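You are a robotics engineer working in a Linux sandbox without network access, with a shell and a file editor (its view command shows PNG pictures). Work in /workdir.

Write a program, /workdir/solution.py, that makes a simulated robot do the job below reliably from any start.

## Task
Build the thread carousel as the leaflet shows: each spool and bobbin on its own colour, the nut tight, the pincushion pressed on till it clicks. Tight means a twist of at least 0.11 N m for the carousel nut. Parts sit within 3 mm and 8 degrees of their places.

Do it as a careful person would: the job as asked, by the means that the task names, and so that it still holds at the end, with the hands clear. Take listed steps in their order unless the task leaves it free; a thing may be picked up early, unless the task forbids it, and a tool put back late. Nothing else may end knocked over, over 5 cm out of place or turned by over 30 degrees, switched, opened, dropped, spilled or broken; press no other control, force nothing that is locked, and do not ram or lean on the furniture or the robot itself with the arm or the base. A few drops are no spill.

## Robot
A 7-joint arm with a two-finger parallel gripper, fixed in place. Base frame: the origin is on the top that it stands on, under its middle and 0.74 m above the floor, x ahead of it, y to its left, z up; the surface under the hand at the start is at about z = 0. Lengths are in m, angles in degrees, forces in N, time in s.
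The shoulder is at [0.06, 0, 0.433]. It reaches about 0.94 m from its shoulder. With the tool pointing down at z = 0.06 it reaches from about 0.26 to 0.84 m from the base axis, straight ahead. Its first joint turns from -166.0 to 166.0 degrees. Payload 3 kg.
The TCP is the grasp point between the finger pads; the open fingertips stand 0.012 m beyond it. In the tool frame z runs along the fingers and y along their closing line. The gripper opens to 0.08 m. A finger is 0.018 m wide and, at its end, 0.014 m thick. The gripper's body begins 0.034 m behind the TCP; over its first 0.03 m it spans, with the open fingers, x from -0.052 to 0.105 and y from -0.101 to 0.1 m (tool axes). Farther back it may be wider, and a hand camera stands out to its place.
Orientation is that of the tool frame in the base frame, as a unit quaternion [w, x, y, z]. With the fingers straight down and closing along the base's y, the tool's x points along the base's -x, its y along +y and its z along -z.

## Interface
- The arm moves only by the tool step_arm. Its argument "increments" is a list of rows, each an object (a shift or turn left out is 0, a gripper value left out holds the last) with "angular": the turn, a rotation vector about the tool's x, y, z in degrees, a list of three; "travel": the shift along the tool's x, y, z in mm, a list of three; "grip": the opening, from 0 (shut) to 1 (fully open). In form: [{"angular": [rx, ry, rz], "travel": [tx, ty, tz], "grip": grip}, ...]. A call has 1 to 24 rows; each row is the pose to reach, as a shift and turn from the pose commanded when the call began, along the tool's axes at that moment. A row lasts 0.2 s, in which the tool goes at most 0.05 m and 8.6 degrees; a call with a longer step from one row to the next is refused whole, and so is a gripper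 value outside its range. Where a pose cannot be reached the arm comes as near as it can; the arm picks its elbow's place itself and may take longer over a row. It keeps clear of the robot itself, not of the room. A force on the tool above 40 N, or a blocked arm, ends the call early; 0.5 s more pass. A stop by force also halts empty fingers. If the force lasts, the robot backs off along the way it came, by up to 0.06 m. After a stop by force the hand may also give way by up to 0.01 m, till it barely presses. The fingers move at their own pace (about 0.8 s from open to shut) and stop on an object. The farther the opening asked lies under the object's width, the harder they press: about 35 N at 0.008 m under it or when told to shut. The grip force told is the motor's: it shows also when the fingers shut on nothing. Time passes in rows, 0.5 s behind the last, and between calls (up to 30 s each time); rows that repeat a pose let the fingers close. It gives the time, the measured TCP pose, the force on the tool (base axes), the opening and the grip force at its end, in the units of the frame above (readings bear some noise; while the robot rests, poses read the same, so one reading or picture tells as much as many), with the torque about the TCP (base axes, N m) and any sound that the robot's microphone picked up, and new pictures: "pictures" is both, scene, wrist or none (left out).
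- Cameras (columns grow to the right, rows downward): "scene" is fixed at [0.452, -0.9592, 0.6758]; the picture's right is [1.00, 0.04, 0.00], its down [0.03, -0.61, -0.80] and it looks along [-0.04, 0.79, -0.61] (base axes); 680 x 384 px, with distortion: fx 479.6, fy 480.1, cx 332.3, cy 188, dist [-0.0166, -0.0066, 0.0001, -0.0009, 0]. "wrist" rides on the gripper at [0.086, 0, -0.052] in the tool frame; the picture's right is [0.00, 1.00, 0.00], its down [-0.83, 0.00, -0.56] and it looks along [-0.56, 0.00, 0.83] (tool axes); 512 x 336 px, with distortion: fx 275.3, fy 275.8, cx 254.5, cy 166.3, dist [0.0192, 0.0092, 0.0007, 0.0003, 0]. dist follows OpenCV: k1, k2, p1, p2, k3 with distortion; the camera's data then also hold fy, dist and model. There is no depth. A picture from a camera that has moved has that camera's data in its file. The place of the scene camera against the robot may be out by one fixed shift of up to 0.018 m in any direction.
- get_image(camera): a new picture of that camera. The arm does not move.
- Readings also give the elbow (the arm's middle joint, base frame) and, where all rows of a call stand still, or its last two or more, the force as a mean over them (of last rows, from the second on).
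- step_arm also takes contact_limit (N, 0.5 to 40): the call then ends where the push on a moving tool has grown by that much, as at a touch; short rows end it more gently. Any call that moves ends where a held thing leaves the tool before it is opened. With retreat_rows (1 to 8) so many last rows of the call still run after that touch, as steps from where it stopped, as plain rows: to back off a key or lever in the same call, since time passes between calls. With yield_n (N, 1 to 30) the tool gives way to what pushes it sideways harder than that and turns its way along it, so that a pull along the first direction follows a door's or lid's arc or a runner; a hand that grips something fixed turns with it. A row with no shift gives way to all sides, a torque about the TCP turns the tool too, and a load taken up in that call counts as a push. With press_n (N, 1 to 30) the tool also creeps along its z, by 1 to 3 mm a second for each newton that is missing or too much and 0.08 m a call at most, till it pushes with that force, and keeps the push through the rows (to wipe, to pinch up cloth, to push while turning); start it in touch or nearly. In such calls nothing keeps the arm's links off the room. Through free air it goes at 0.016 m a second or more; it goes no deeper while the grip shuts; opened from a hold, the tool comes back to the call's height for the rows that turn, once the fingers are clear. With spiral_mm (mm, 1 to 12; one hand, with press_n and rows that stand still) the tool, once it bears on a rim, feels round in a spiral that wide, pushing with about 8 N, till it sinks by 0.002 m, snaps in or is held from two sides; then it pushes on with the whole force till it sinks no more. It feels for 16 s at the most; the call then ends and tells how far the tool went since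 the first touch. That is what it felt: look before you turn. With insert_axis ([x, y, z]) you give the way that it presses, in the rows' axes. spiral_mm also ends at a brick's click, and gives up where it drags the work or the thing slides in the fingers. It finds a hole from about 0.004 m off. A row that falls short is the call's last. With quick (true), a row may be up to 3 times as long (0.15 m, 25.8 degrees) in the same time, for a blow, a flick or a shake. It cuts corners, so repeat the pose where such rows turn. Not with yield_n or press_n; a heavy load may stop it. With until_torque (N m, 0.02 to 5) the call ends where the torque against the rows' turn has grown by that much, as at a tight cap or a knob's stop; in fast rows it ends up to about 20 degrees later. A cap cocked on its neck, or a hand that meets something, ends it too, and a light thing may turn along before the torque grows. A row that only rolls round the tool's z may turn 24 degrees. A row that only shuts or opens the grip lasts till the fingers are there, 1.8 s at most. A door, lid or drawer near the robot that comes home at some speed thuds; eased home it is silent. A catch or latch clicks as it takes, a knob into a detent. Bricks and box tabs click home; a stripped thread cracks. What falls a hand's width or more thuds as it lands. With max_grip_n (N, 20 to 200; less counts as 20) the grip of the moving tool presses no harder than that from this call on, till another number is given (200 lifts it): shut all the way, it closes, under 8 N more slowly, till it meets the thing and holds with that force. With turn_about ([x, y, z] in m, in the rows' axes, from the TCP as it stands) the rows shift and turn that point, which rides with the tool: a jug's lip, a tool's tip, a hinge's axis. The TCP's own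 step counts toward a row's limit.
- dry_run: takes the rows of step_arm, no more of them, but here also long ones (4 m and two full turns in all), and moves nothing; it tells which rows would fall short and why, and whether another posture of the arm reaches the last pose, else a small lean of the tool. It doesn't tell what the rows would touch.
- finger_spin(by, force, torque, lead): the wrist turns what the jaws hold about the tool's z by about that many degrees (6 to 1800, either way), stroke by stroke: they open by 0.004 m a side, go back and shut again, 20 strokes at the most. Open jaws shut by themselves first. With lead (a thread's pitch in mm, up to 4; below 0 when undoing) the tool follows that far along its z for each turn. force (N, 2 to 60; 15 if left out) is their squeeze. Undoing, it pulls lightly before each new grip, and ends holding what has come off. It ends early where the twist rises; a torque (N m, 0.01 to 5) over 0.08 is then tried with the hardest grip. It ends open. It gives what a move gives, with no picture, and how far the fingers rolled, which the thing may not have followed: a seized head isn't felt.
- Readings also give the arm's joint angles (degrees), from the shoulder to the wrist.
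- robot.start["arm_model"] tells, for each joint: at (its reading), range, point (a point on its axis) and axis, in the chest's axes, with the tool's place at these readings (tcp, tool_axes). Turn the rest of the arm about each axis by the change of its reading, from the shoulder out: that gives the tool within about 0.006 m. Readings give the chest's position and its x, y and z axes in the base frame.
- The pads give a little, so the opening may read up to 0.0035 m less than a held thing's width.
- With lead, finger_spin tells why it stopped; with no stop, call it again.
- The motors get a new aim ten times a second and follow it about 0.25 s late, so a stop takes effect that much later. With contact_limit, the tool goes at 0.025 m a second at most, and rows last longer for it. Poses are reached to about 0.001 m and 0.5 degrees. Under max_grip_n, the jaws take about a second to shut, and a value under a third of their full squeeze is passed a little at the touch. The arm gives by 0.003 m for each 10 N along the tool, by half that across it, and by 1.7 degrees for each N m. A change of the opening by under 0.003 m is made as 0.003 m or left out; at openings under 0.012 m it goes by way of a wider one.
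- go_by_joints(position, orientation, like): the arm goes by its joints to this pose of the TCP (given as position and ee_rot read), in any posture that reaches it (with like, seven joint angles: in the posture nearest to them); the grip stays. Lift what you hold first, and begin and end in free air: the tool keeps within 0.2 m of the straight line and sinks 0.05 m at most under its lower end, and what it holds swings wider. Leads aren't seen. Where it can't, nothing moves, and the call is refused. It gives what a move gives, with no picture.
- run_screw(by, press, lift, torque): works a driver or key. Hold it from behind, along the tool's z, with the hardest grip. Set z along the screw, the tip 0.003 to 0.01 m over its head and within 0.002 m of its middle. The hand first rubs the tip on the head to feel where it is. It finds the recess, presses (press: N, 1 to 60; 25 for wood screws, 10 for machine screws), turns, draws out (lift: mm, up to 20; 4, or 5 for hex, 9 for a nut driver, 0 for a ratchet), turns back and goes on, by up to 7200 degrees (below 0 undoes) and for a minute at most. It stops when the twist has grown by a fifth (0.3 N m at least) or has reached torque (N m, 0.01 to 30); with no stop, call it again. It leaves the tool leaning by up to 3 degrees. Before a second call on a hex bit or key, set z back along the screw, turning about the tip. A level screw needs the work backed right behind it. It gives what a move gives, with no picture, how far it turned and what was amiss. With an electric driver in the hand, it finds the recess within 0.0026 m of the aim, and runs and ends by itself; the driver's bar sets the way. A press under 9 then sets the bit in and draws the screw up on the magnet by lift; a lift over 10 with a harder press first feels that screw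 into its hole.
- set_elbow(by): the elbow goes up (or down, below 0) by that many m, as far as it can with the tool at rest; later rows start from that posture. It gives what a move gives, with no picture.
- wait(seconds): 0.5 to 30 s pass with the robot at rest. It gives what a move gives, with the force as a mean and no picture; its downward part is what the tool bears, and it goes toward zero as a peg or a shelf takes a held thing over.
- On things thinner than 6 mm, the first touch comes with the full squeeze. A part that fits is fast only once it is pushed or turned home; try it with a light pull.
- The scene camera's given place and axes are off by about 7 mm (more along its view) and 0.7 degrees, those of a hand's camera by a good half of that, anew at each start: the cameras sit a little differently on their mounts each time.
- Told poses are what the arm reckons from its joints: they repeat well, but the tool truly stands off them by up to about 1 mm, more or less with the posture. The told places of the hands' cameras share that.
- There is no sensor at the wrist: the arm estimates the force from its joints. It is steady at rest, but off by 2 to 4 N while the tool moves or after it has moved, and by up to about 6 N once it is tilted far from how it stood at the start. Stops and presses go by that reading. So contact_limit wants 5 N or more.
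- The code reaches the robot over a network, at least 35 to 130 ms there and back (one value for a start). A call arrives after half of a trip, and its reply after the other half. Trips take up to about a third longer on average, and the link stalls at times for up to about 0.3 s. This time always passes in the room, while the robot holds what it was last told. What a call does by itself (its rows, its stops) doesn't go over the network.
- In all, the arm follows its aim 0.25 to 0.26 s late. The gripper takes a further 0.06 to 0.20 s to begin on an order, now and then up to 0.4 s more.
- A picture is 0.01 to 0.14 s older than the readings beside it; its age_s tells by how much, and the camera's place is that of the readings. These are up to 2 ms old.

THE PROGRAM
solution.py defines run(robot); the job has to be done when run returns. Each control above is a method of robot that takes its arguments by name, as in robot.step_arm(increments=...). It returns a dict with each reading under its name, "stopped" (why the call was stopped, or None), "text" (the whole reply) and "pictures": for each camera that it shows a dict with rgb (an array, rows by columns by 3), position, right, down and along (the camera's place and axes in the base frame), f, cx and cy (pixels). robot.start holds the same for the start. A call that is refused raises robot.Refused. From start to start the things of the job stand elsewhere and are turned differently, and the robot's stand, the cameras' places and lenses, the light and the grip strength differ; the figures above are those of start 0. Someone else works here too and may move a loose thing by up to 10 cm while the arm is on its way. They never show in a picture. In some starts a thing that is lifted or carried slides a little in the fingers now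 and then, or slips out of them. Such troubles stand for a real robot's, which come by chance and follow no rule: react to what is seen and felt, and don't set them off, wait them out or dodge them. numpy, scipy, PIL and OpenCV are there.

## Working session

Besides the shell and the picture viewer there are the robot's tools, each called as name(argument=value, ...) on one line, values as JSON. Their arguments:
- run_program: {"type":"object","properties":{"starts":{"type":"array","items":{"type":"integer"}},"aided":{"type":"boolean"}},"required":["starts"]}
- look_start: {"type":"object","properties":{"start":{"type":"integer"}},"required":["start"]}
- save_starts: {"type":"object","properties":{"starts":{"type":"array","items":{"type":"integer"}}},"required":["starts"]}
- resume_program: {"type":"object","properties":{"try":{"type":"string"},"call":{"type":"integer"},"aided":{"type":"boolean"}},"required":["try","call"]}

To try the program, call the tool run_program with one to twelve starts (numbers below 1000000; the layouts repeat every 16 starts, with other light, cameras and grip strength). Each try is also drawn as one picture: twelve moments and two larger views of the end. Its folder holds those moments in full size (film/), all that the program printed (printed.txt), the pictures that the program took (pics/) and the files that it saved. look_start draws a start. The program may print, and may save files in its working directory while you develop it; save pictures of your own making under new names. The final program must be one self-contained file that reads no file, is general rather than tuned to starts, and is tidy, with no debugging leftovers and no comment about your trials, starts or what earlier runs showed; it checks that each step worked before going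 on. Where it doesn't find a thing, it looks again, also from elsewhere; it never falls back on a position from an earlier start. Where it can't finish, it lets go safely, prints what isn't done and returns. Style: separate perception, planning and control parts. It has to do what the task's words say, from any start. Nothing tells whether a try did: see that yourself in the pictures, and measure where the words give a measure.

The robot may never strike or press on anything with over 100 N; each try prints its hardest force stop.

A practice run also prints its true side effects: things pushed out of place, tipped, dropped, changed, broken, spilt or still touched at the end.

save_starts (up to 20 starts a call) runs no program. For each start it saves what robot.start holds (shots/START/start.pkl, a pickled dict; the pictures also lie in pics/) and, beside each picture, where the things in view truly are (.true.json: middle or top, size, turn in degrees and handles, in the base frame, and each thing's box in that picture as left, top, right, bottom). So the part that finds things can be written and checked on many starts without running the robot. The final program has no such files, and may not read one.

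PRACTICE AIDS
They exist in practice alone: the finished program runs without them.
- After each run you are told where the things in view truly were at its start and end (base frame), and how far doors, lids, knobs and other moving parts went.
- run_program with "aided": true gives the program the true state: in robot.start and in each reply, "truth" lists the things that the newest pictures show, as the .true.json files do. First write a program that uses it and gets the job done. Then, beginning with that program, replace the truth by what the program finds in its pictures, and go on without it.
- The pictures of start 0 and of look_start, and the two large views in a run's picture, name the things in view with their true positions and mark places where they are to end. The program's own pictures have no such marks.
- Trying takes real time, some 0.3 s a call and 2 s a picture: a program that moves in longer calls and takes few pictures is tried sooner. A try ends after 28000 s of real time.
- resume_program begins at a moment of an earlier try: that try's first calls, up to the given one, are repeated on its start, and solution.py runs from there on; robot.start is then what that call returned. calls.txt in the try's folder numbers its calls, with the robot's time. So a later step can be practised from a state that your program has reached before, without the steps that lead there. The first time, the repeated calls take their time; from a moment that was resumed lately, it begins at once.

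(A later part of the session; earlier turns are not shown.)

```bash
cd /workdir; cat build.sh; cat dev/hook.py; cat src/00_head.py src/10_shapes.py
```

```text
#!/bin/bash
cd /workdir; cat src/*.py | cat -s | python3 -c "
import sys,re
s=sys.stdin.read()
s=re.sub(r'\n+(?=(# ====+\n# \w|class |def |@dataclass))', '\n\n\n', s)
s=re.sub(r'(@\w+)\n+(?=class|def)', r'\1\n', s)
open('/workdir/dev/core.py','w').write(s.rstrip()+'\n')"
"""dev only: tracing wrappers"""
import core,time,functools,pickle,numpy as np
from core import *
from sv import named
T0=time.time(); J=[None]
def log(*a):
    with open('log.txt','a') as f: print('%4.0f'%(time.time()-T0),*a,file=f)
core.print=lambda *a:log('!!',*a)
def f1(v): return np.array2string(np.asarray(v,float),precision=1,suppress_small=True,separator=' ')
def S(s): return 'p%.2f e%.2f s%.1f'%(s.paint,s.edges,s.seen)
class Rob:
    def __init__(s,r): s.r=r; s.start=r.start; s.Refused=r.Refused; s.n=0; s.truth=r.start.get('truth'); s.pics=0
    def __getattr__(s,k):
        f=getattr(s.r,k)
        def g(**a):
            s.n+=1; o=f(**a)
            if o.get('pictures'): s.pics+=1
            if o.get('truth'): s.truth=o['truth']
            if (o.get('stopped') and 'as much as was asked' not in o['stopped']) or o.get('heard') or Arm.SHORT in o: log('   #%d'%s.n,k,'stopped:',(o.get('stopped') or '')[:110],'heard:',o.get('heard'),'F',o.get('ft_force'),'short' if Arm.SHORT in o else '')
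            return o
        return g
def true_near(name,p):
    r=J[0].cell.robot; kind={'foot':'foot'}.get(name,name.split()[-1])
    c=[np.array(t['centre']) for t in (r.truth or []) if kind in t['name'] and (kind!='tier' or t['name']==name)]
    return f1(1e3*min([p-x for x in c],key=norm)) if c else '-'
def wrapm(cls,name,after=None,before=None):
    f=getattr(cls,name)
    @functools.wraps(f)
    def g(self,*a,**k):
        if before: before(self,*a,**k)
        r=f(self,*a,**k)
        if after: after(self,r,*a,**k)
        return r
    setattr(cls,name,g)
def N(): return '#%d'%J[0].cell.robot.n
def desc(st): return 'c%.1f(y%.0f p%.0f r%.0f o%.0f)'%(st.cost,heading(-st.pose.R[:,0]),np.degrees(np.arcsin(st.pose.R[2,0])),np.degrees(np.arcsin(st.pose.R[2,1])),st.opening*1e3)
def save(tag):
    j=J[0]; pickle.dump((j.world,j.cell.wrist,j.cell.scene,j.cell.held),open('state_%d.pkl'%j.cell.robot.n,'wb'))
LAST=[None]
wrapm(Finder,'judge',lambda s,r,*a,**k:LAST.__setitem__(0,r))
wrapm(Job,'__init__',lambda s,r,*a:J.__setitem__(0,s))
wrapm(Job,'build',before=lambda s,n:(log('==',n,N()),save(n)))
wrapm(Job,'move_aside',before=lambda s,n,*a,**k:(log('== aside',n,N()),save(n)))
wrapm(Surveyor,'on_seat',lambda s,r,n:log(' seated',r,S(LAST[0]),'off',f1(1e3*(LAST[0].pose.p-s.world.seat(n)[0].p)),'err',true_near(n,LAST[0].pose.p),N()))
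wrapm(Surveyor,'take_stock',lambda s,r:log('stock',N(),'mount',f1(s.cell.wrist.mount.p*1e3)))
wrapm(Surveyor,'find_again',lambda s,r,n:log(' found again',n,f1(1e3*s.world.parts[n].p)),lambda s,n:log(' find again',n,N()))
wrapm(Surveyor,'inspect',lambda s,r,n:log(' inspect',n,f1(1e3*s.world.parts[n].p),'tilt %.0f'%angle_between(s.world.parts[n].axis,UP),'err',true_near(n,s.world.parts[n].p)))
wrapm(Surveyor,'confirm',lambda s,r,n,*a:log(' confirm',r and f1(1e3*(r.p-s.world.parts[n].p)),r and true_near(n,r.p),N()))
wrapm(Surveyor,'in_hand',lambda s,r,h,v,*a,**k:log(' in hand',f1(1e3*r.pose.p),'told',f1(1e3*s.cell.arm.told.local(v.tool.p)),'d',f1(1e3*(r.pose.p-h.pose.p)),'psi %.1f y %.1f'%(r.pitch,np.degrees(r.pose.axis[1])),S(Finder(s.world,h.name,[v],aloft=True).judge(v.tool@r.pose)),'o%.1f'%(1e3*s.cell.arm.opening),'err',true_near(h.name,(v.tool@r.pose).p),N()))
wrapm(Surveyor,'follow_carrier',lambda s,r,n,*a:log(' carrier',r,S(LAST[0]),'yaw %.1f'%heading(LAST[0].pose.R[:,0]),'err',true_near(n,LAST[0].pose.p)))
wrapm(Handler,'pick',before=lambda s,st,v:log(' pick psi %.0f'%st.hold.pitch,'ends'*st.hold.by_ends,desc(st)))
wrapm(Handler,'thread',before=lambda s,st:(log(' thread',desc(st),N()),save('')))
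wrapm(Handler,'let_go',before=lambda s,*a:s.cell.held and log(' let go at',f1(1e3*(s.arm.pose@s.cell.held.pose).p),'F',s.arm.reading['ft_force'],N()))
def restore(job,path):
    w,cam,sc,held=pickle.load(open(path,'rb')); job.world.__dict__.update(w.__dict__); job.cell.wrist=cam; job.cell.scene=sc; job.cell.held=held; job.cell.unknown_height=0
def resumed(robot,try_,call,start):
    r=Rob(robot); r.n=call
    if 'arm_model' not in r.start:
        print('no arm model in resumed start'); r.start=dict(r.start); r.start['arm_model']=pickle.load(open(f'/workdir/shots/{start%16}/start.pkl','rb'))['arm_model']
    j=Job(r); restore(j,f'/workdir/runs/{try_}/state_{call}.pkl'); return j

import os,sys
def dump(c,v):
    os.makedirs('cases',exist_ok=True); r=c.robot; p=dict(c.arm.reading['pictures']['wrist']); p['rgb']=cv2.imencode('.png',p['rgb'])[1]
    fr=sys._getframe(); st=[]
    while fr: st.append(fr.f_code.co_name); fr=fr.f_back
    pickle.dump(dict(pic=p,opening=c.arm.opening,world=c.world,cam=c.wrist,held=c.held,pose=c.arm.pose,told=c.arm.told,truth=r.truth,stack=st,n=r.n),open('cases/%04d.pkl'%r.n,'wb'))
wrapm(Workcell,'last_view',dump)
wrapm(Arm,'spin',lambda s,r,*a:log(' spin',a,r,'rolled',s.reading.get('fingers rolled'),f1(1e3*s.pose.p),'F',s.reading['ft_force'],N()))
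wrapm(Handler,'press_home',lambda s,r:log(' pressed',r,s.arm.heard,f1(1e3*s.arm.pose.p),'F',s.arm.reading['ft_force'],N()),lambda s:log(' press',f1(1e3*s.arm.pose.p)))
wrapm(Job,'stand',before=lambda s,n:(log('== stand',N()),save(n)))
wrapm(Job,'run',lambda s,r:log('DONE',N(),'t',s.cell.arm.reading['t']))
wrapm(Handler,'lower',lambda s,r,h,o,e:log(' lower',o,'end %.1f got %.1f rise %.1f'%(1e3*e,1e3*r,1e3*s.world.seat(s.cell.held.name)[1]),'STOP'*bool(s.arm.reading['stopped']),N()))
def run(robot):
    core.run(Rob(robot))
"""Builds the thread carousel shown on the leaflet.

Perception fits solid models of the parts to the wrist camera's pictures.
Planning chooses grasps and hand poses that the arm reaches and that keep
clear of everything seen. Control moves the arm and feels for contact. The
job at the end of the file takes the leaflet's steps in order and checks each.

Lengths are in metres and angles in degrees unless a name says otherwise.
"""
from contextlib import suppress
from copy import copy
from dataclasses import dataclass, field, replace
from functools import lru_cache
from itertools import product

import cv2
import numpy as np
from scipy.linalg import block_diag
from scipy.sparse.csgraph import dijkstra
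from scipy.spatial.transform import Rotation

MM = 0.001
UP = np.array([0.0, 0.0, 1.0])


# =============================================================================
# Geometry
# =============================================================================

def unit(v):
    v = np.asarray(v, float)
    return v / (np.linalg.norm(v, axis=-1, keepdims=True) + 1e-12)


def norm(v):
    return float(np.linalg.norm(v))


def wrap(angle):
    return (angle + 180.0) % 360.0 - 180.0


def heading(v):
    return float(np.degrees(np.arctan2(v[1], v[0])))


def level(angle):
    """The horizontal unit vector with this heading."""
    return np.array([np.cos(np.radians(angle)), np.sin(np.radians(angle)), 0.0])


def angle_between(a, b):
    return float(np.degrees(np.arccos(np.clip(unit(a) @ unit(b), -1.0, 1.0))))


def rotation(vector):
    """The matrix of a rotation vector in radians."""
    return cv2.Rodrigues(np.asarray(vector, float))[0]


def rotation_vector(matrix):
    return Rotation.from_matrix(matrix).as_rotvec()


def turn(axis, angle):
    return rotation(unit(axis) * np.radians(angle))


def swing(a, b):
    """The smallest rotation that takes direction a to direction b."""
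    axis = np.cross(a, b)
    if norm(axis) < 1e-9:
        axis = np.cross(a, [0.6, 0.8, 0.0] if abs(a[2]) > 0.5 else UP)
    return turn(axis, angle_between(a, b))


@dataclass
class Pose:
    p: np.ndarray
    R: np.ndarray = field(default_factory=lambda: np.eye(3))

    def __matmul__(self, other):
        return Pose(self.p + self.R @ other.p, self.R @ other.R)

    @property
    def axis(self):
        return self.R[:, 2]

    def inverse(self):
        return Pose(-self.R.T @ self.p, self.R.T)

    def world(self, points):
        return np.asarray(points) @ self.R.T + self.p

    def local(self, points):
        return (np.asarray(points) - self.p) @ self.R

    def moved(self, shift):
        return Pose(self.p + shift, self.R)

    def toward(self, other, share):
        way = rotation_vector(self.R.T @ other.R)
        return Pose(self.p + share * (other.p - self.p), self.R @ rotation(share * way))


def tool_axes(yaw, pitch=0.0, roll=0.0):
    """Fingers down, the camera looking along yaw; a positive pitch lifts the camera's side."""
    return (turn(UP, yaw) @ np.diag([-1.0, 1.0, -1.0])
            @ turn([0, 1, 0], pitch) @ turn([1, 0, 0], roll))



YAWS = np.array([turn(UP, angle) for angle in range(0, 360, 10)])

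# =============================================================================
# The parts
# =============================================================================

class Body:
    """A convex solid of revolution: circles (radius, height) in mm about a vertical axis."""

    def __init__(self, material, circles, at=(0.0, 0.0), weight=1.0):
        self.material, self.weight = material, weight
        self.circles = np.array(circles, float) * MM
        self.at = np.array(at, float) * MM


class Spot:
    """A flat circle in mm on a face that looks up (1) or down (-1): a hole, a rim, a colour dot."""

    def __init__(self, material, radius, height, facing=1, at=(0.0, 0.0), weight=1.0):
        self.material, self.facing, self.weight = material, facing, weight
        self.radius, self.height = radius * MM, height * MM
        self.at = np.array(at, float) * MM


class Shape:
    """A part's model. Heights are given from its underside; its frame sits at half height."""

    def __init__(self, bodies, spots=(), reversible=False):
        self.bodies, self.spots, self.reversible = bodies, list(spots), reversible
        self.height = max(b.circles[:, 1].max() for b in bodies)
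        self.radius = max(b.circles[:, 0].max() for b in bodies)
        self.reach = np.hypot(self.radius, self.height / 2)
        self.pegs = {}
        inner, outer = [], []
        for body in bodies:
            body.circles[:, 1] -= self.height / 2
            body.points = np.vstack([circle(body.at, r, z) for r, z in body.circles])
            for (r0, z0), (r1, z1) in zip(body.circles[:-1], body.circles[1:]):
                inner.append([*body.at, min(r0, r1), z0, z1])
            outer.append([*body.at, body.circles[:, 0].max(), *body.circles[[0, -1], 1]])
        for spot in self.spots:
            spot.height -= self.height / 2
            spot.points = circle(spot.at, spot.radius, spot.height)
        # Rows of (x, y, radius, bottom, top): drums that lie inside the part, and that enclose it.
        self.inner, self.outer = np.array(inner), np.array(outer)
        self.points = np.vstack([b.points for b in bodies])
        self.skin = Skin(self)

    def extent(self, cosine):
        """How far the part reaches from its middle in a direction with this cosine to its axis."""
        return abs(cosine) * self.height / 2 + max(1 - cosine ** 2, 0) ** 0.5 * self.radius


class Skin:
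    """Points spread over a shape's surface, each with its material and its area along its normal."""

    def __init__(self, shape):
        spacing = np.sqrt(shape.radius * (shape.radius + shape.height) / 40)
        points, areas, materials = [], [], []
        for body in shape.bodies:
            profile = np.vstack([[0, body.circles[0, 1]], body.circles, [0, body.circles[-1, 1]]])
            for start, end in zip(profile[:-1], profile[1:]):
                count = int(np.ceil(norm(end - start) / spacing))
                wide, rise = (end - start) / count
                for r, z in start + np.outer(np.arange(count) + 0.5, [wide, rise]):
                    n = int(2 * np.pi * r / spacing) + 3
                    ring = circle((0, 0), 1.0, 0.0, n) @ turn(UP, 137.0 * len(points))
                    points.append(r * ring + [*body.at, z])
                    areas.append((rise * ring - wide * UP) * 2 * np.pi * r / n)
                    materials += [body.material] * n
        points, areas, materials = np.vstack(points), np.vstack(areas), np.array(materials, object)
        for spot in shape.spots:
            if spot.material != "rim":
                materials[(np.linalg.norm(points[:, :2] - spot.at, axis=1) < spot.radius)
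                          & (np.abs(points[:, 2] - spot.height) < 1.5 * MM)] = spot.material
        probes = points + 0.3 * MM * unit(areas)
        buried = ((np.linalg.norm(probes[:, None, :2] - shape.inner[:, :2], axis=2) < shape.inner[:, 2])
                  & (probes[:, 2:] > shape.inner[:, 3]) & (probes[:, 2:] < shape.inner[:, 4])).any(1)
        keep = ~buried & (materials != "hole")
        self.points, self.areas, self.materials = points[keep], areas[keep], materials[keep]


def circle(at, radius, height, count=48):
    a = np.linspace(0, 2 * np.pi, count, endpoint=False)
    radius = radius * (1 + (np.pi / count) ** 2 / 3)
    return np.column_stack([at[0] + radius * np.cos(a), at[1] + radius * np.sin(a),
                            np.full(count, height)])


def drum(material, radius, low, high, bevels=(0, 0), **options):
    """A cylinder whose lower and upper edges may be broken."""
    below, above = bevels
    circles = [(radius - below, low), (radius, low + below), (radius, high - above), (radius - above, high)]
    return Body(material, list(dict.fromkeys(circles)), **options)


def spool_shape(colour):
    return Shape([drum("wood", 14.5, 0, 3.7, (0.9, 0)), drum(colour, 13.4, 3.7, 38.3),
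                  drum("wood", 14.5, 38.3, 42, (0, 0.9))],
                 [Spot("hole", 3.3, 41.6), Spot("hole", 3.3, 0.4, -1)], reversible=True)


def bobbin_shape(colour):
    return Shape([drum(colour, 10.25, 0, 1, (0.3, 0)), drum(colour, 9.4, 1, 10.7, weight=0.3),
                  drum(colour, 10.25, 10.7, 11.7, (0, 0.3))],
                 [Spot("hole", 2.8, 11.5), Spot("hole", 2.8, 0.2, -1)], reversible=True)


def tier_shape(radius, height, colours, peg_circle, dot, peg, peg_top):
    plate = 8
    bodies = [drum("wood", radius, 0, plate, (0.5, 0.7)),
              drum("wood", 12.85, plate, height, (0, 0.5), weight=0.5)]
    spots = [Spot("hole", 5.3, height - 0.5, weight=0.5)]
    places = [peg_circle * level(360.0 * k / len(colours))[:2] for k in range(len(colours))]
    for colour, at in zip(colours, places):
        bodies.append(Body("wood", [(peg, plate), (peg, peg_top - 2), (peg - 1, peg_top)], at, 0.5))
        spots.append(Spot(colour, dot, plate, at=at))
    shape = Shape(bodies, spots)
    shape.pegs = {c: np.array([*at, plate - height / 2]) * MM for c, at in zip(colours, places)}
    shape.peg_length = (peg_top - plate) * MM
    return shape


SPOOL_COLOURS = ("red", "orange", "yellow", "green", "blue", "purple")
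BOBBIN_COLOURS = ("red", "yellow", "green", "blue")
RING = Shape([drum("brass", 14.9, 0, 8, (0.5, 0.5))], [Spot("hole", 5.4, 7.8), Spot("hole", 5.4, 0.2, -1)],
             reversible=True)
SHAPES = {
    "foot": Shape([Body("teal", [(61.5, 0), (62, 0.5), (62, 7), (60, 9.5), (12, 16)]),
                   drum("steel", 4.9, 16, 138), Body("steel", [(3.95, 138), (3.95, 152), (3, 154)])]),
    "first ring": RING,
    "second ring": RING,
    "large tier": tier_shape(76, 62, SPOOL_COLOURS, 55, 17.75, 3.0, 34),
    "small tier": tier_shape(52, 36, BOBBIN_COLOURS, 36, 13.25, 2.55, 18),
    "dish": Shape([drum("white", 28, 0, 12, (0.6, 0.6))],
                  [Spot("rim", 24.8, 11.6), Spot("rim", 8.85, 11.5), Spot("hole", 5.0, 11.5)]),
    "nut": Shape([drum("brown", 8, 0, 5.5), drum("brown", 15.05, 5.5, 19.5, (0, 0.5)),
                  Body("brown", [(5.85, 19.5), (5.85, 29), (4.8, 30)])], [Spot("hole", 4.3, 0.1, -1)]),
    "pincushion": Shape([drum("brown", 17.8, 0, 11),
                         Body("red", [(16, 11), (21.5, 15), (24.2, 19.5), (25, 24.5), (24, 29.5),
                                      (21, 34.5), (15.5, 38.3), (8, 40), (3, 40.3)])],
                        [Spot("green", 4.8, 40.3)]),
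    **{f"{colour} spool": spool_shape(colour) for colour in SPOOL_COLOURS},
    **{f"{colour} bobbin": bobbin_shape(colour) for colour in BOBBIN_COLOURS},
}

# The leaflet's steps, what each part goes onto, and the heights on the post above the foot's sole.
SPOOLS = [f"{colour} spool" for colour in SPOOL_COLOURS]
BOBBINS = [f"{colour} bobbin" for colour in BOBBIN_COLOURS]
ORDER = ["foot", "first ring", "large tier", *SPOOLS, "second ring", "small tier", *BOBBINS,
         "dish", "nut", "pincushion"]
CARRIERS = {name: "large tier" if name in SPOOLS else "small tier" if name in BOBBINS else "foot"
            for name in ORDER}
KNOB_TOP = 19.5 * MM
STACK = {"first ring": 16 * MM, "large tier": 24 * MM, "second ring": 86 * MM, "small tier": 94 * MM,
         "dish": 130 * MM, "nut": 142.8 * MM, "pincushion": 143.2 * MM + KNOB_TOP}

# The work board and what stands round it, as boxes (x0, x1, y0, y1, z0, z1) in mm.
# The mat's frame lies on the table under its middle, with y toward the leaflet.
MAT = np.array([-350, 350, -150, 150, 0, 8]) * MM
RACK = np.array([98, 322, -121, -87, 8, 18]) * MM
RACK_PINS = [np.array([x - 2, x + 2, -107, -103, 18, 27]) * MM for x in (132, 188, 244, 298)]
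WALL = np.array([-1500, 1500, 420, 900, 0, 2000]) * MM
# The leaflet's frame: x along its lower edge, y up the sheet, z out of its face.
LEAFLET = np.array([-210, 210, 0, 303, -6, 0]) * MM
# Its darkest drawings, as discs (x, y, radius) in mm.
DRAWINGS = [(-151, 52, 8), (-51, 50, 12), (50, 79, 8), (50, 35, 23), (150, 47, 35), (-110, 88, 6),
            (-13, 88, 6), (-171, 112, 10), (-133, 112, 10), (-51, 132, 21), (50, 123, 18),
            (-151, 207, 15), (-51, 205, 20), (50, 220, 22), (150, 220, 24)]
LEAFLET_LEAN = 61.5
LEAFLET_PLACE = np.array([-15, 203, 2]) * MM

# The robot: its plate and trunk in the base frame, the hand in the tool frame.
ROBOT_BODY = np.array([[-200, 146, -132, 216, 67, 101], [-110, 145, -95, 95, 100, 520],
                       [-115, 115, -115, 115, 0, 67]]) * MM
HAND = np.array([[-25, 25, -101, 101, -50, -34], [-32, 32, -104, 104, -105, -50],
                 [-52, -32, -20, 20, -88, -46], [32, 85, -7, 7, -102, -64],
                 [-36, 36, -104, -40, -150, -105], [-15, 15, 40, 104, -125, -105]]) * MM
FINGER = np.array([[-9, 9, 0, 14, -9, 12], [-10.5, 10.5, 3, 22, -22, -9],
                   [-10.5, 10.5, 0, 28, -34, -22]]) * MM
CAMERA = Pose(np.array([86.3, 0, -52]) * MM,
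              np.array([[0, -0.8264, -0.5631], [1, 0, 0], [0, -0.5631, 0.8264]]))
CAMERA_CASE = np.array([-16, 16, -14, 14, -27, 0]) * MM
FULL_OPENING = 0.08


def finger_boxes(opening):
    right = FINGER + np.array([0, 0, 1, 1, 0, 0]) * opening / 2
    return np.vstack([right, right[:, [0, 1, 3, 2, 4, 5]] * [1, 1, -1, -1, 1, 1]])


def corners(box):
    return np.array([[x, y, z] for x in box[:2] for y in box[2:4] for z in box[4:]])
```

```bash
cd /workdir; cat src/20_view.py src/25_fit.py src/30_board.py
```

```text
# =============================================================================
# Perception: pictures
# =============================================================================

class Camera:
    """What is learnt about one camera: how it truly sits on its mount, and what it sees as white."""

    def __init__(self):
        self.mount = Pose(np.zeros(3))
        self.white = np.ones(3, np.float32)


class View:
    """One picture with its geometry. For the hand's camera, the tool's pose and opening are given."""

    def __init__(self, picture, camera, tool=None, opening=None):
        self.camera, self.tool = camera, tool
        self.rgb = np.asarray(picture["rgb"])
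        self.size = np.array(self.rgb.shape[1::-1])
        u, _, vt = np.linalg.svd(np.column_stack([picture[k] for k in ("right", "down", "along")]))
        self.told = tool @ CAMERA if tool else Pose(np.array(picture["position"], float), u @ vt)
        self.f = np.array([picture["f"], picture.get("fy", picture["f"])])
        self.centre = np.array([picture["cx"], picture["cy"]])
        self.dist = np.array(picture.get("dist", np.zeros(5)), float)
        self.smooth = cv2.GaussianBlur(self.rgb.astype(np.float32) / 255, (0, 0), 0.6)
        self.cache = {}
        self.open = np.zeros(self.rgb.shape[:2], np.uint8)
        self.open[2:-2, 2:-2] = 1
        if tool:
            for box in finger_boxes(opening):
                outward = [0, 0, 0, 2 * MM, 0, 0] if box[3] > 0 else [0, 0, -2 * MM, 0, 0, 0]
                self.fill(self.open, self.tool.world(corners(box + outward)), 0)

    @property
    def pose(self):
        return self.told @ self.camera.mount

    def project(self, points):
        q = self.pose.local(points)
        xy = q[..., :2] / np.maximum(q[..., 2:], 1e-3)
        x, y = xy[..., 0], xy[..., 1]
        r2 = np.minimum(x * x + y * y, 3.0)
        k1, k2, p1, p2, k3 = self.dist
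        bend = np.stack([2 * p1 * x * y + p2 * (r2 + 2 * x * x),
                         2 * p2 * x * y + p1 * (r2 + 2 * y * y)], -1)
        radial = 1 + r2 * (k1 + r2 * (k2 + r2 * k3))
        return np.clip((xy * radial[..., None] + bend) * self.f + self.centre, -1e4, 1e4)

    def rays(self, pixels):
        xy = cv2.undistortPoints(((np.reshape(pixels, (-1, 1, 2)) - self.centre) / self.f),
                                 np.eye(3), self.dist)[:, 0]
        return unit(np.column_stack([xy, np.ones(len(xy))])) @ self.pose.R.T

    def at_height(self, pixels, z):
        """Where the pixels' rays come down to this height."""
        rays, eye = self.rays(pixels), self.pose.p
        return eye + rays * (z - eye[2]) / np.minimum(rays[:, 2:], -0.05)

    def fill(self, mask, points, value):
        """Paints the outline of a convex thing."""
        points = points[self.pose.local(points)[:, 2] > 0.01]
        if len(points) > 2:
            hull = cv2.convexHull(self.project(points).astype(np.float32))
            cv2.fillConvexPoly(mask, np.int32(hull * 16), value, cv2.LINE_8, 4)

    def shows(self, pixels):
        at = np.clip(np.rint(pixels).astype(int), 0, self.size - 1)
        return self.open[at[..., 1], at[..., 0]] > 0

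    def sample(self, image, pixels):
        pixels = np.asarray(pixels, np.float32)
        flat = pixels.reshape(-1, pixels.shape[-2], 2)
        values = cv2.remap(image, flat, None, cv2.INTER_LINEAR, borderMode=cv2.BORDER_REPLICATE)
        return values.reshape(pixels.shape[:-1] + image.shape[2:])

    def channels(self):
        """Lightness and two colour differences, in which edges are measured."""
        if "channels" not in self.cache:
            mix = np.array([[1 / 3, 1 / 3, 1 / 3], [1, -1, 0], [0.5, 0.5, -1]], np.float32)
            self.cache["channels"] = self.smooth @ mix.T
        return self.cache["channels"]


# =============================================================================
# Perception: fitting a part's model to edges
# =============================================================================

def hidden_by(drums, points, eye):
    """Which points a row of drums hides from the eye, all in the drums' frame."""
    way = eye - points
    offset = points[:, None, :2] - drums[:, :2]
    a = (way[:, :2] ** 2).sum(1)[:, None] + 1e-12
    b = (offset * way[:, None, :2]).sum(2)
    square = b * b - a * ((offset ** 2).sum(2) - (drums[:, 2] - 0.25 * MM) ** 2)
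    root = np.sqrt(np.maximum(square, 0))
    rise = np.where(np.abs(way[:, 2:]) < 1e-9, 1e-9, way[:, 2:])
    low, high = ((drums[:, k] + pad - points[:, 2:]) / rise for k, pad in ((3, 1e-4), (4, -1e-4)))
    enter = np.maximum(np.maximum((-b - root) / a, np.minimum(low, high)), 0)
    leave = np.minimum(np.minimum((-b + root) / a, np.maximum(low, high)), 1)
    return ((square > 0) & (leave > enter)).any(1)


def hidden_by_box(box, points, eye):
    way = eye - points
    way = np.where(np.abs(way) < 1e-9, 1e-9, way)
    low, high = (box[::2] - points) / way, (box[1::2] - points) / way
    return np.minimum(low, high).max(1).clip(0.003) < np.maximum(low, high).min(1).clip(None, 1)


def in_front(view, shape, pose, others):
    """Those of the other things, parts or boxes, that may hide some of this one."""
    eye = view.pose.p
    way = unit(pose.p - eye)
    found = [other for other in others if not isinstance(other[0], Shape)]
    for other, other_pose in (other for other in others if isinstance(other[0], Shape)):
        along = np.clip((other_pose.p - eye) @ way, 0, norm(pose.p - eye) + shape.reach)
        if norm(other_pose.p - eye - along * way) < shape.reach + other.reach:
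            found.append((other, other_pose))
    return found


def unhidden(view, points, others):
    eye = view.pose.p
    seen = view.pose.local(points)[:, 2] > 0.02
    for other, pose in others:
        if isinstance(other, Shape):
            seen &= ~hidden_by(other.outer, pose.local(points), pose.local(eye))
        else:
            seen &= ~hidden_by_box(other, pose.local(points), pose.local(eye))
    return seen


@dataclass
class Outline:
    """Samples along a model's visible edges in one picture."""
    points: np.ndarray
    pixels: np.ndarray
    normals: np.ndarray
    weights: np.ndarray
    pieces: np.ndarray
    share: float


def outline(shape, pose, view, others=(), spacing=2.0):
    eye = pose.local(view.pose.p)
    runs, all_pieces = [], shape.bodies + shape.spots
    for index, piece in enumerate(all_pieces):
        if isinstance(piece, Spot) and unit(eye - [*piece.at, piece.height])[2] * piece.facing < 0.2:
            continue
        pixels = view.project(pose.world(piece.points)).astype(np.float32)
        hull = cv2.convexHull(pixels, returnPoints=False)[:, 0]
        hull = np.append(hull, hull[0])
        sides = np.diff(pixels[hull], axis=0)
        lengths = np.hypot(*sides.T) + 1e-6
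        ends = np.cumsum(lengths)
        count = int(np.clip(ends[-1] / spacing, 6, 300))
        at = (np.arange(count) + 0.5) * ends[-1] / count
        side = np.searchsorted(ends, at)
        rest = ((ends[side] - at) / lengths[side])[:, None]
        runs.append((piece.points[hull[side]] * rest + piece.points[hull[side + 1]] * (1 - rest),
                     sides[side][:, ::-1] * [1, -1] / lengths[side, None],
                     np.full(count, piece.weight), np.full(count, index)))
    points, normals, weights, pieces = (np.concatenate(column) for column in zip(*runs))
    sunk = np.array([piece.facing * 0.6 * MM if isinstance(piece, Spot) else 0.0 for piece in all_pieces])
    own = ~hidden_by(shape.inner, points + np.outer(sunk[pieces], UP), eye)
    points = pose.world(points)
    pixels = view.project(points)
    keep = own & unhidden(view, points, others)
    keep &= view.shows(pixels + 2 * normals) & view.shows(pixels - 2 * normals)
    return Outline(points[keep], pixels[keep], normals[keep], weights[keep], pieces[keep],
                   keep.sum() / max(own.sum(), 1))


def find_edges(view, edge, spread):
    """For each sample, how far along its normal the likeliest edge lies, and how strong it is."""
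    steps = np.arange(-int(2.5 * spread + 2), int(2.5 * spread + 2) + 0.1, 0.5)
    pixels = edge.pixels[:, None] + steps[:, None] * edge.normals[:, None]
    profile = view.sample(view.channels(), pixels)
    slope = np.linalg.norm(profile[:, 2:] - profile[:, :-2], axis=2) * view.shows(pixels)[:, 1:-1]
    middle, steps = slope[:, 1:-1], steps[2:-2]
    peaks = (middle >= slope[:, :-2]) & (middle > slope[:, 2:])
    merit = np.sqrt(middle) * peaks * np.exp(-0.5 * (steps / spread) ** 2)
    best, row = merit.argmax(1), np.arange(len(merit))
    before, top, after = (slope[row, best + k] for k in range(3))
    fine = 0.25 * np.clip((before - after) / np.minimum(before - 2 * top + after, -1e-9), -2, 2)
    return steps[best] + fine, top * (merit[row, best] > 0)


def edge_equations(shape, pose, view, others, spread):
    """Offsets in pixels, their weights, and how they follow the part's and the camera's motion."""
    edge = outline(shape, pose, view, others)
    if len(edge.points) < 8:
        return np.zeros(0), np.zeros(0), np.zeros((0, 12))
    offsets, strengths = find_edges(view, edge, spread)
    camera = view.pose
    q = camera.local(edge.points)
    scaled = edge.normals * view.f / q[:, 2:]
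    slope = np.column_stack([scaled, -(scaled * q[:, :2]).sum(1) / q[:, 2]])
    turned = slope @ camera.R.T
    jacobian = np.hstack([turned, cross(edge.points - pose.p, turned), -slope, -cross(q, slope)])
    weights = edge.weights * strengths ** 2 / (strengths ** 2 + 0.03 ** 2)
    return offsets, weights / (1 + (2 * offsets / spread) ** 2), jacobian


def fit(shape, pose, views, others=(), spreads=(3, 2.5, 2, 1.5, 1.2, 1.2), slack=(5, 5, 5, 20, 20, 20),
        prior=None, frame=np.eye(3), calibrate=False):
    """Refines a pose. It is drawn to the prior, with a slack in mm and degrees on the frame's axes."""
    prior = prior or pose
    near = [in_front(view, shape, pose, others) for view in views]
    loose = np.concatenate([np.multiply(slack[:3], MM), np.radians(slack[3:]), [0.005] * 3, [0.01] * 3])
    axes = block_diag(frame, frame, np.eye(6))
    stiffness = axes @ np.diag(4 / loose ** 2) @ axes.T
    camera = views[0].camera
    size = 12 if calibrate else 6
    for spread in spreads:
        offsets, weights, jacobian = (np.concatenate(column) for column in zip(
            *[edge_equations(shape, pose, view, front, spread) for view, front in zip(views, near)]))
        tilt = rotation_vector(swing(prior.axis, pose.axis))
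        astray = np.concatenate([pose.p - prior.p, tilt, camera.mount.p, rotation_vector(camera.mount.R)])
        if not shape.pegs:
            jacobian[:, 3:6] -= np.outer(jacobian[:, 3:6] @ pose.axis, pose.axis)
        normal = jacobian.T @ (jacobian * weights[:, None]) + stiffness
        pull = jacobian.T @ (weights * offsets) - stiffness @ astray
        step = np.linalg.solve(normal[:size, :size], pull[:size])
        pose = Pose(pose.p + step[:3], rotation(step[3:6]) @ pose.R)
        if calibrate:
            camera.mount = camera.mount @ Pose(step[6:9], rotation(step[9:]))
    return pose

# =============================================================================
# Perception: the mat and the leaflet
# =============================================================================

def brightest_colour(view):
    """The tint of the pale surfaces that fill most of a wide view."""
    pixels = view.smooth[view.open > 0][::7]
    pale = pixels[(pixels.max(1) < 0.97) & (pixels.min(1) > 0.7 * pixels.max(1))]
    pale = pale[pale.sum(1) >= np.median(pale.sum(1))]
    return np.median(pale / pale.mean(1, keepdims=True), axis=0)


def mat_likeness(view):
    """1 where a pixel looks like the grey-green mat, -1 where it looks like the pale table."""
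    rgb = cv2.GaussianBlur(view.smooth, (0, 0), 1.0) / view.camera.white + 0.02
    green, blue = np.log(rgb[..., 1] / rgb[..., 0]), np.log(rgb[..., 1] / rgb[..., 2])
    light = rgb.mean(2)
    mat = (green > 0.05) & (blue > -0.1) & (blue < 0.35) & (light > 0.15)
    table = (np.abs(green) < 0.05) & (np.abs(blue) < 0.12) & (light > 0.4)
    return (mat.astype(np.float32) - table) * view.open


def on_plane(view, image, points):
    """The image as it lies on a grid of points, zero where the view does not reach."""
    pixels = view.project(points)
    return view.sample(image, pixels) * (view.shows(pixels) & (view.pose.local(points)[..., 2] > 0.05))


def locate_mat(views, near, span, turns, cell):
    """The mat's pose, up to half a turn, within span of the pose near and at one of the turns."""
    length, width = np.rint(2 * MAT[[1, 3]] / cell / 2).astype(int) * 2
    border = 2 * int(np.ceil(0.012 / cell))
    x, y = np.meshgrid(*(np.arange(-n, n) * cell + cell / 2
                         for n in (int((span + 0.4) / cell), int((span + 0.2) / cell))))
    images = [mat_likeness(view) for view in views]
    best = (-np.inf, None)
    for angle in turns:
        frame = near @ Pose(np.zeros(3), turn(UP, angle))
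        grid = frame.world(np.dstack([x, y, np.full_like(x, MAT[5])]))
        votes = sum(on_plane(view, image, grid) for view, image in zip(views, images))
        votes = np.clip(votes, -1, 1).astype(np.float32)
        inside, wider = (cv2.boxFilter(votes, -1, (length + k, width + k), normalize=False,
                                       borderType=cv2.BORDER_CONSTANT) for k in (0, border))
        merit = (2 * inside - wider) / (length * width)
        at = np.unravel_index(merit.argmax(), merit.shape)
        if merit[at] > best[0]:
            best = (merit[at], frame @ Pose(np.array([x[at] - cell / 2, y[at] - cell / 2, 0.0])))
    return best[1] if best[0] > 0.25 else None


def leaflet_pose(mat, along=0.0, back=0.0, twist=0.0):
    return mat @ Pose(LEAFLET_PLACE + [along, back, 0], turn(UP, twist) @ turn([1, 0, 0], LEAFLET_LEAN))


def ink(view, width, blur):
    """How much darker each pixel is than the paper within about this many pixels."""
    light = view.smooth.min(2)
    paper = cv2.morphologyEx(light, cv2.MORPH_CLOSE, np.ones((width, width)))
    depth = np.minimum((paper - light) / (paper + 0.05), 0.08 if width < 10 else 0.6) * view.open
    return cv2.GaussianBlur(depth.astype(np.float32), (0, 0), blur)


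def locate_leaflet(views, mat):
    """Matches the darkest drawings on the sheet, then the grid that frames its twelve panels."""
    x, y = (c.ravel() for c in np.meshgrid(np.arange(-195, 200, 10), np.arange(15, 270, 10)))
    drawn = np.max([np.clip(0.5 + (r - np.hypot(x - u, y - v)) / 10, 0, 1) for u, v, r in DRAWINGS], axis=0)
    drawings = (np.column_stack([x, y, 0 * x]) * MM, drawn - 1.3 * drawn.mean())
    lines = [(x, y, 1, 0) for x in range(-200, 201, 100) for y in range(20, 270, 14)]
    lines += [(x, y, 0, 1) for x in range(-190, 200, 20) for y in (10, 97, 184, 271)]
    on, across = (np.pad(np.array(lines)[:, k:k + 2], ((0, 0), (0, 1))) for k in (0, 2))
    grid = (np.vstack([on, on + 4 * across, on - 4 * across]) * MM, np.repeat([1, -0.5, -0.5], len(on)))
    best = np.zeros(3)
    for (probes, weights), width, blur, spans, counts in (
            (drawings, 61, 2.0, (0.16, 0.05, 8), (33, 11, 5)), (drawings, 61, 1.0, (0.009, 0.009, 3), (7, 7, 7)),
            (grid, 5, 0.8, (0.004, 0.004, 1), (7, 7, 5))):
        images = [ink(view, width, blur) for view in views]
        along, back, twists = (middle + span * np.linspace(-1, 1, count)
                               for middle, span, count in zip(best, spans, counts))
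        shifts = np.array([(a, b) for a in along for b in back])
        found = []
        for twist in twists:
            points = leaflet_pose(mat, twist=twist).world(probes) + (shifts @ mat.R[:, :2].T)[:, None]
            merit = sum(on_plane(view, image, points) for view, image in zip(views, images)) @ weights
            found.append((merit.max(), *shifts[merit.argmax()], twist))
        best = np.array(max(found)[1:])
    return leaflet_pose(mat, *best)
```

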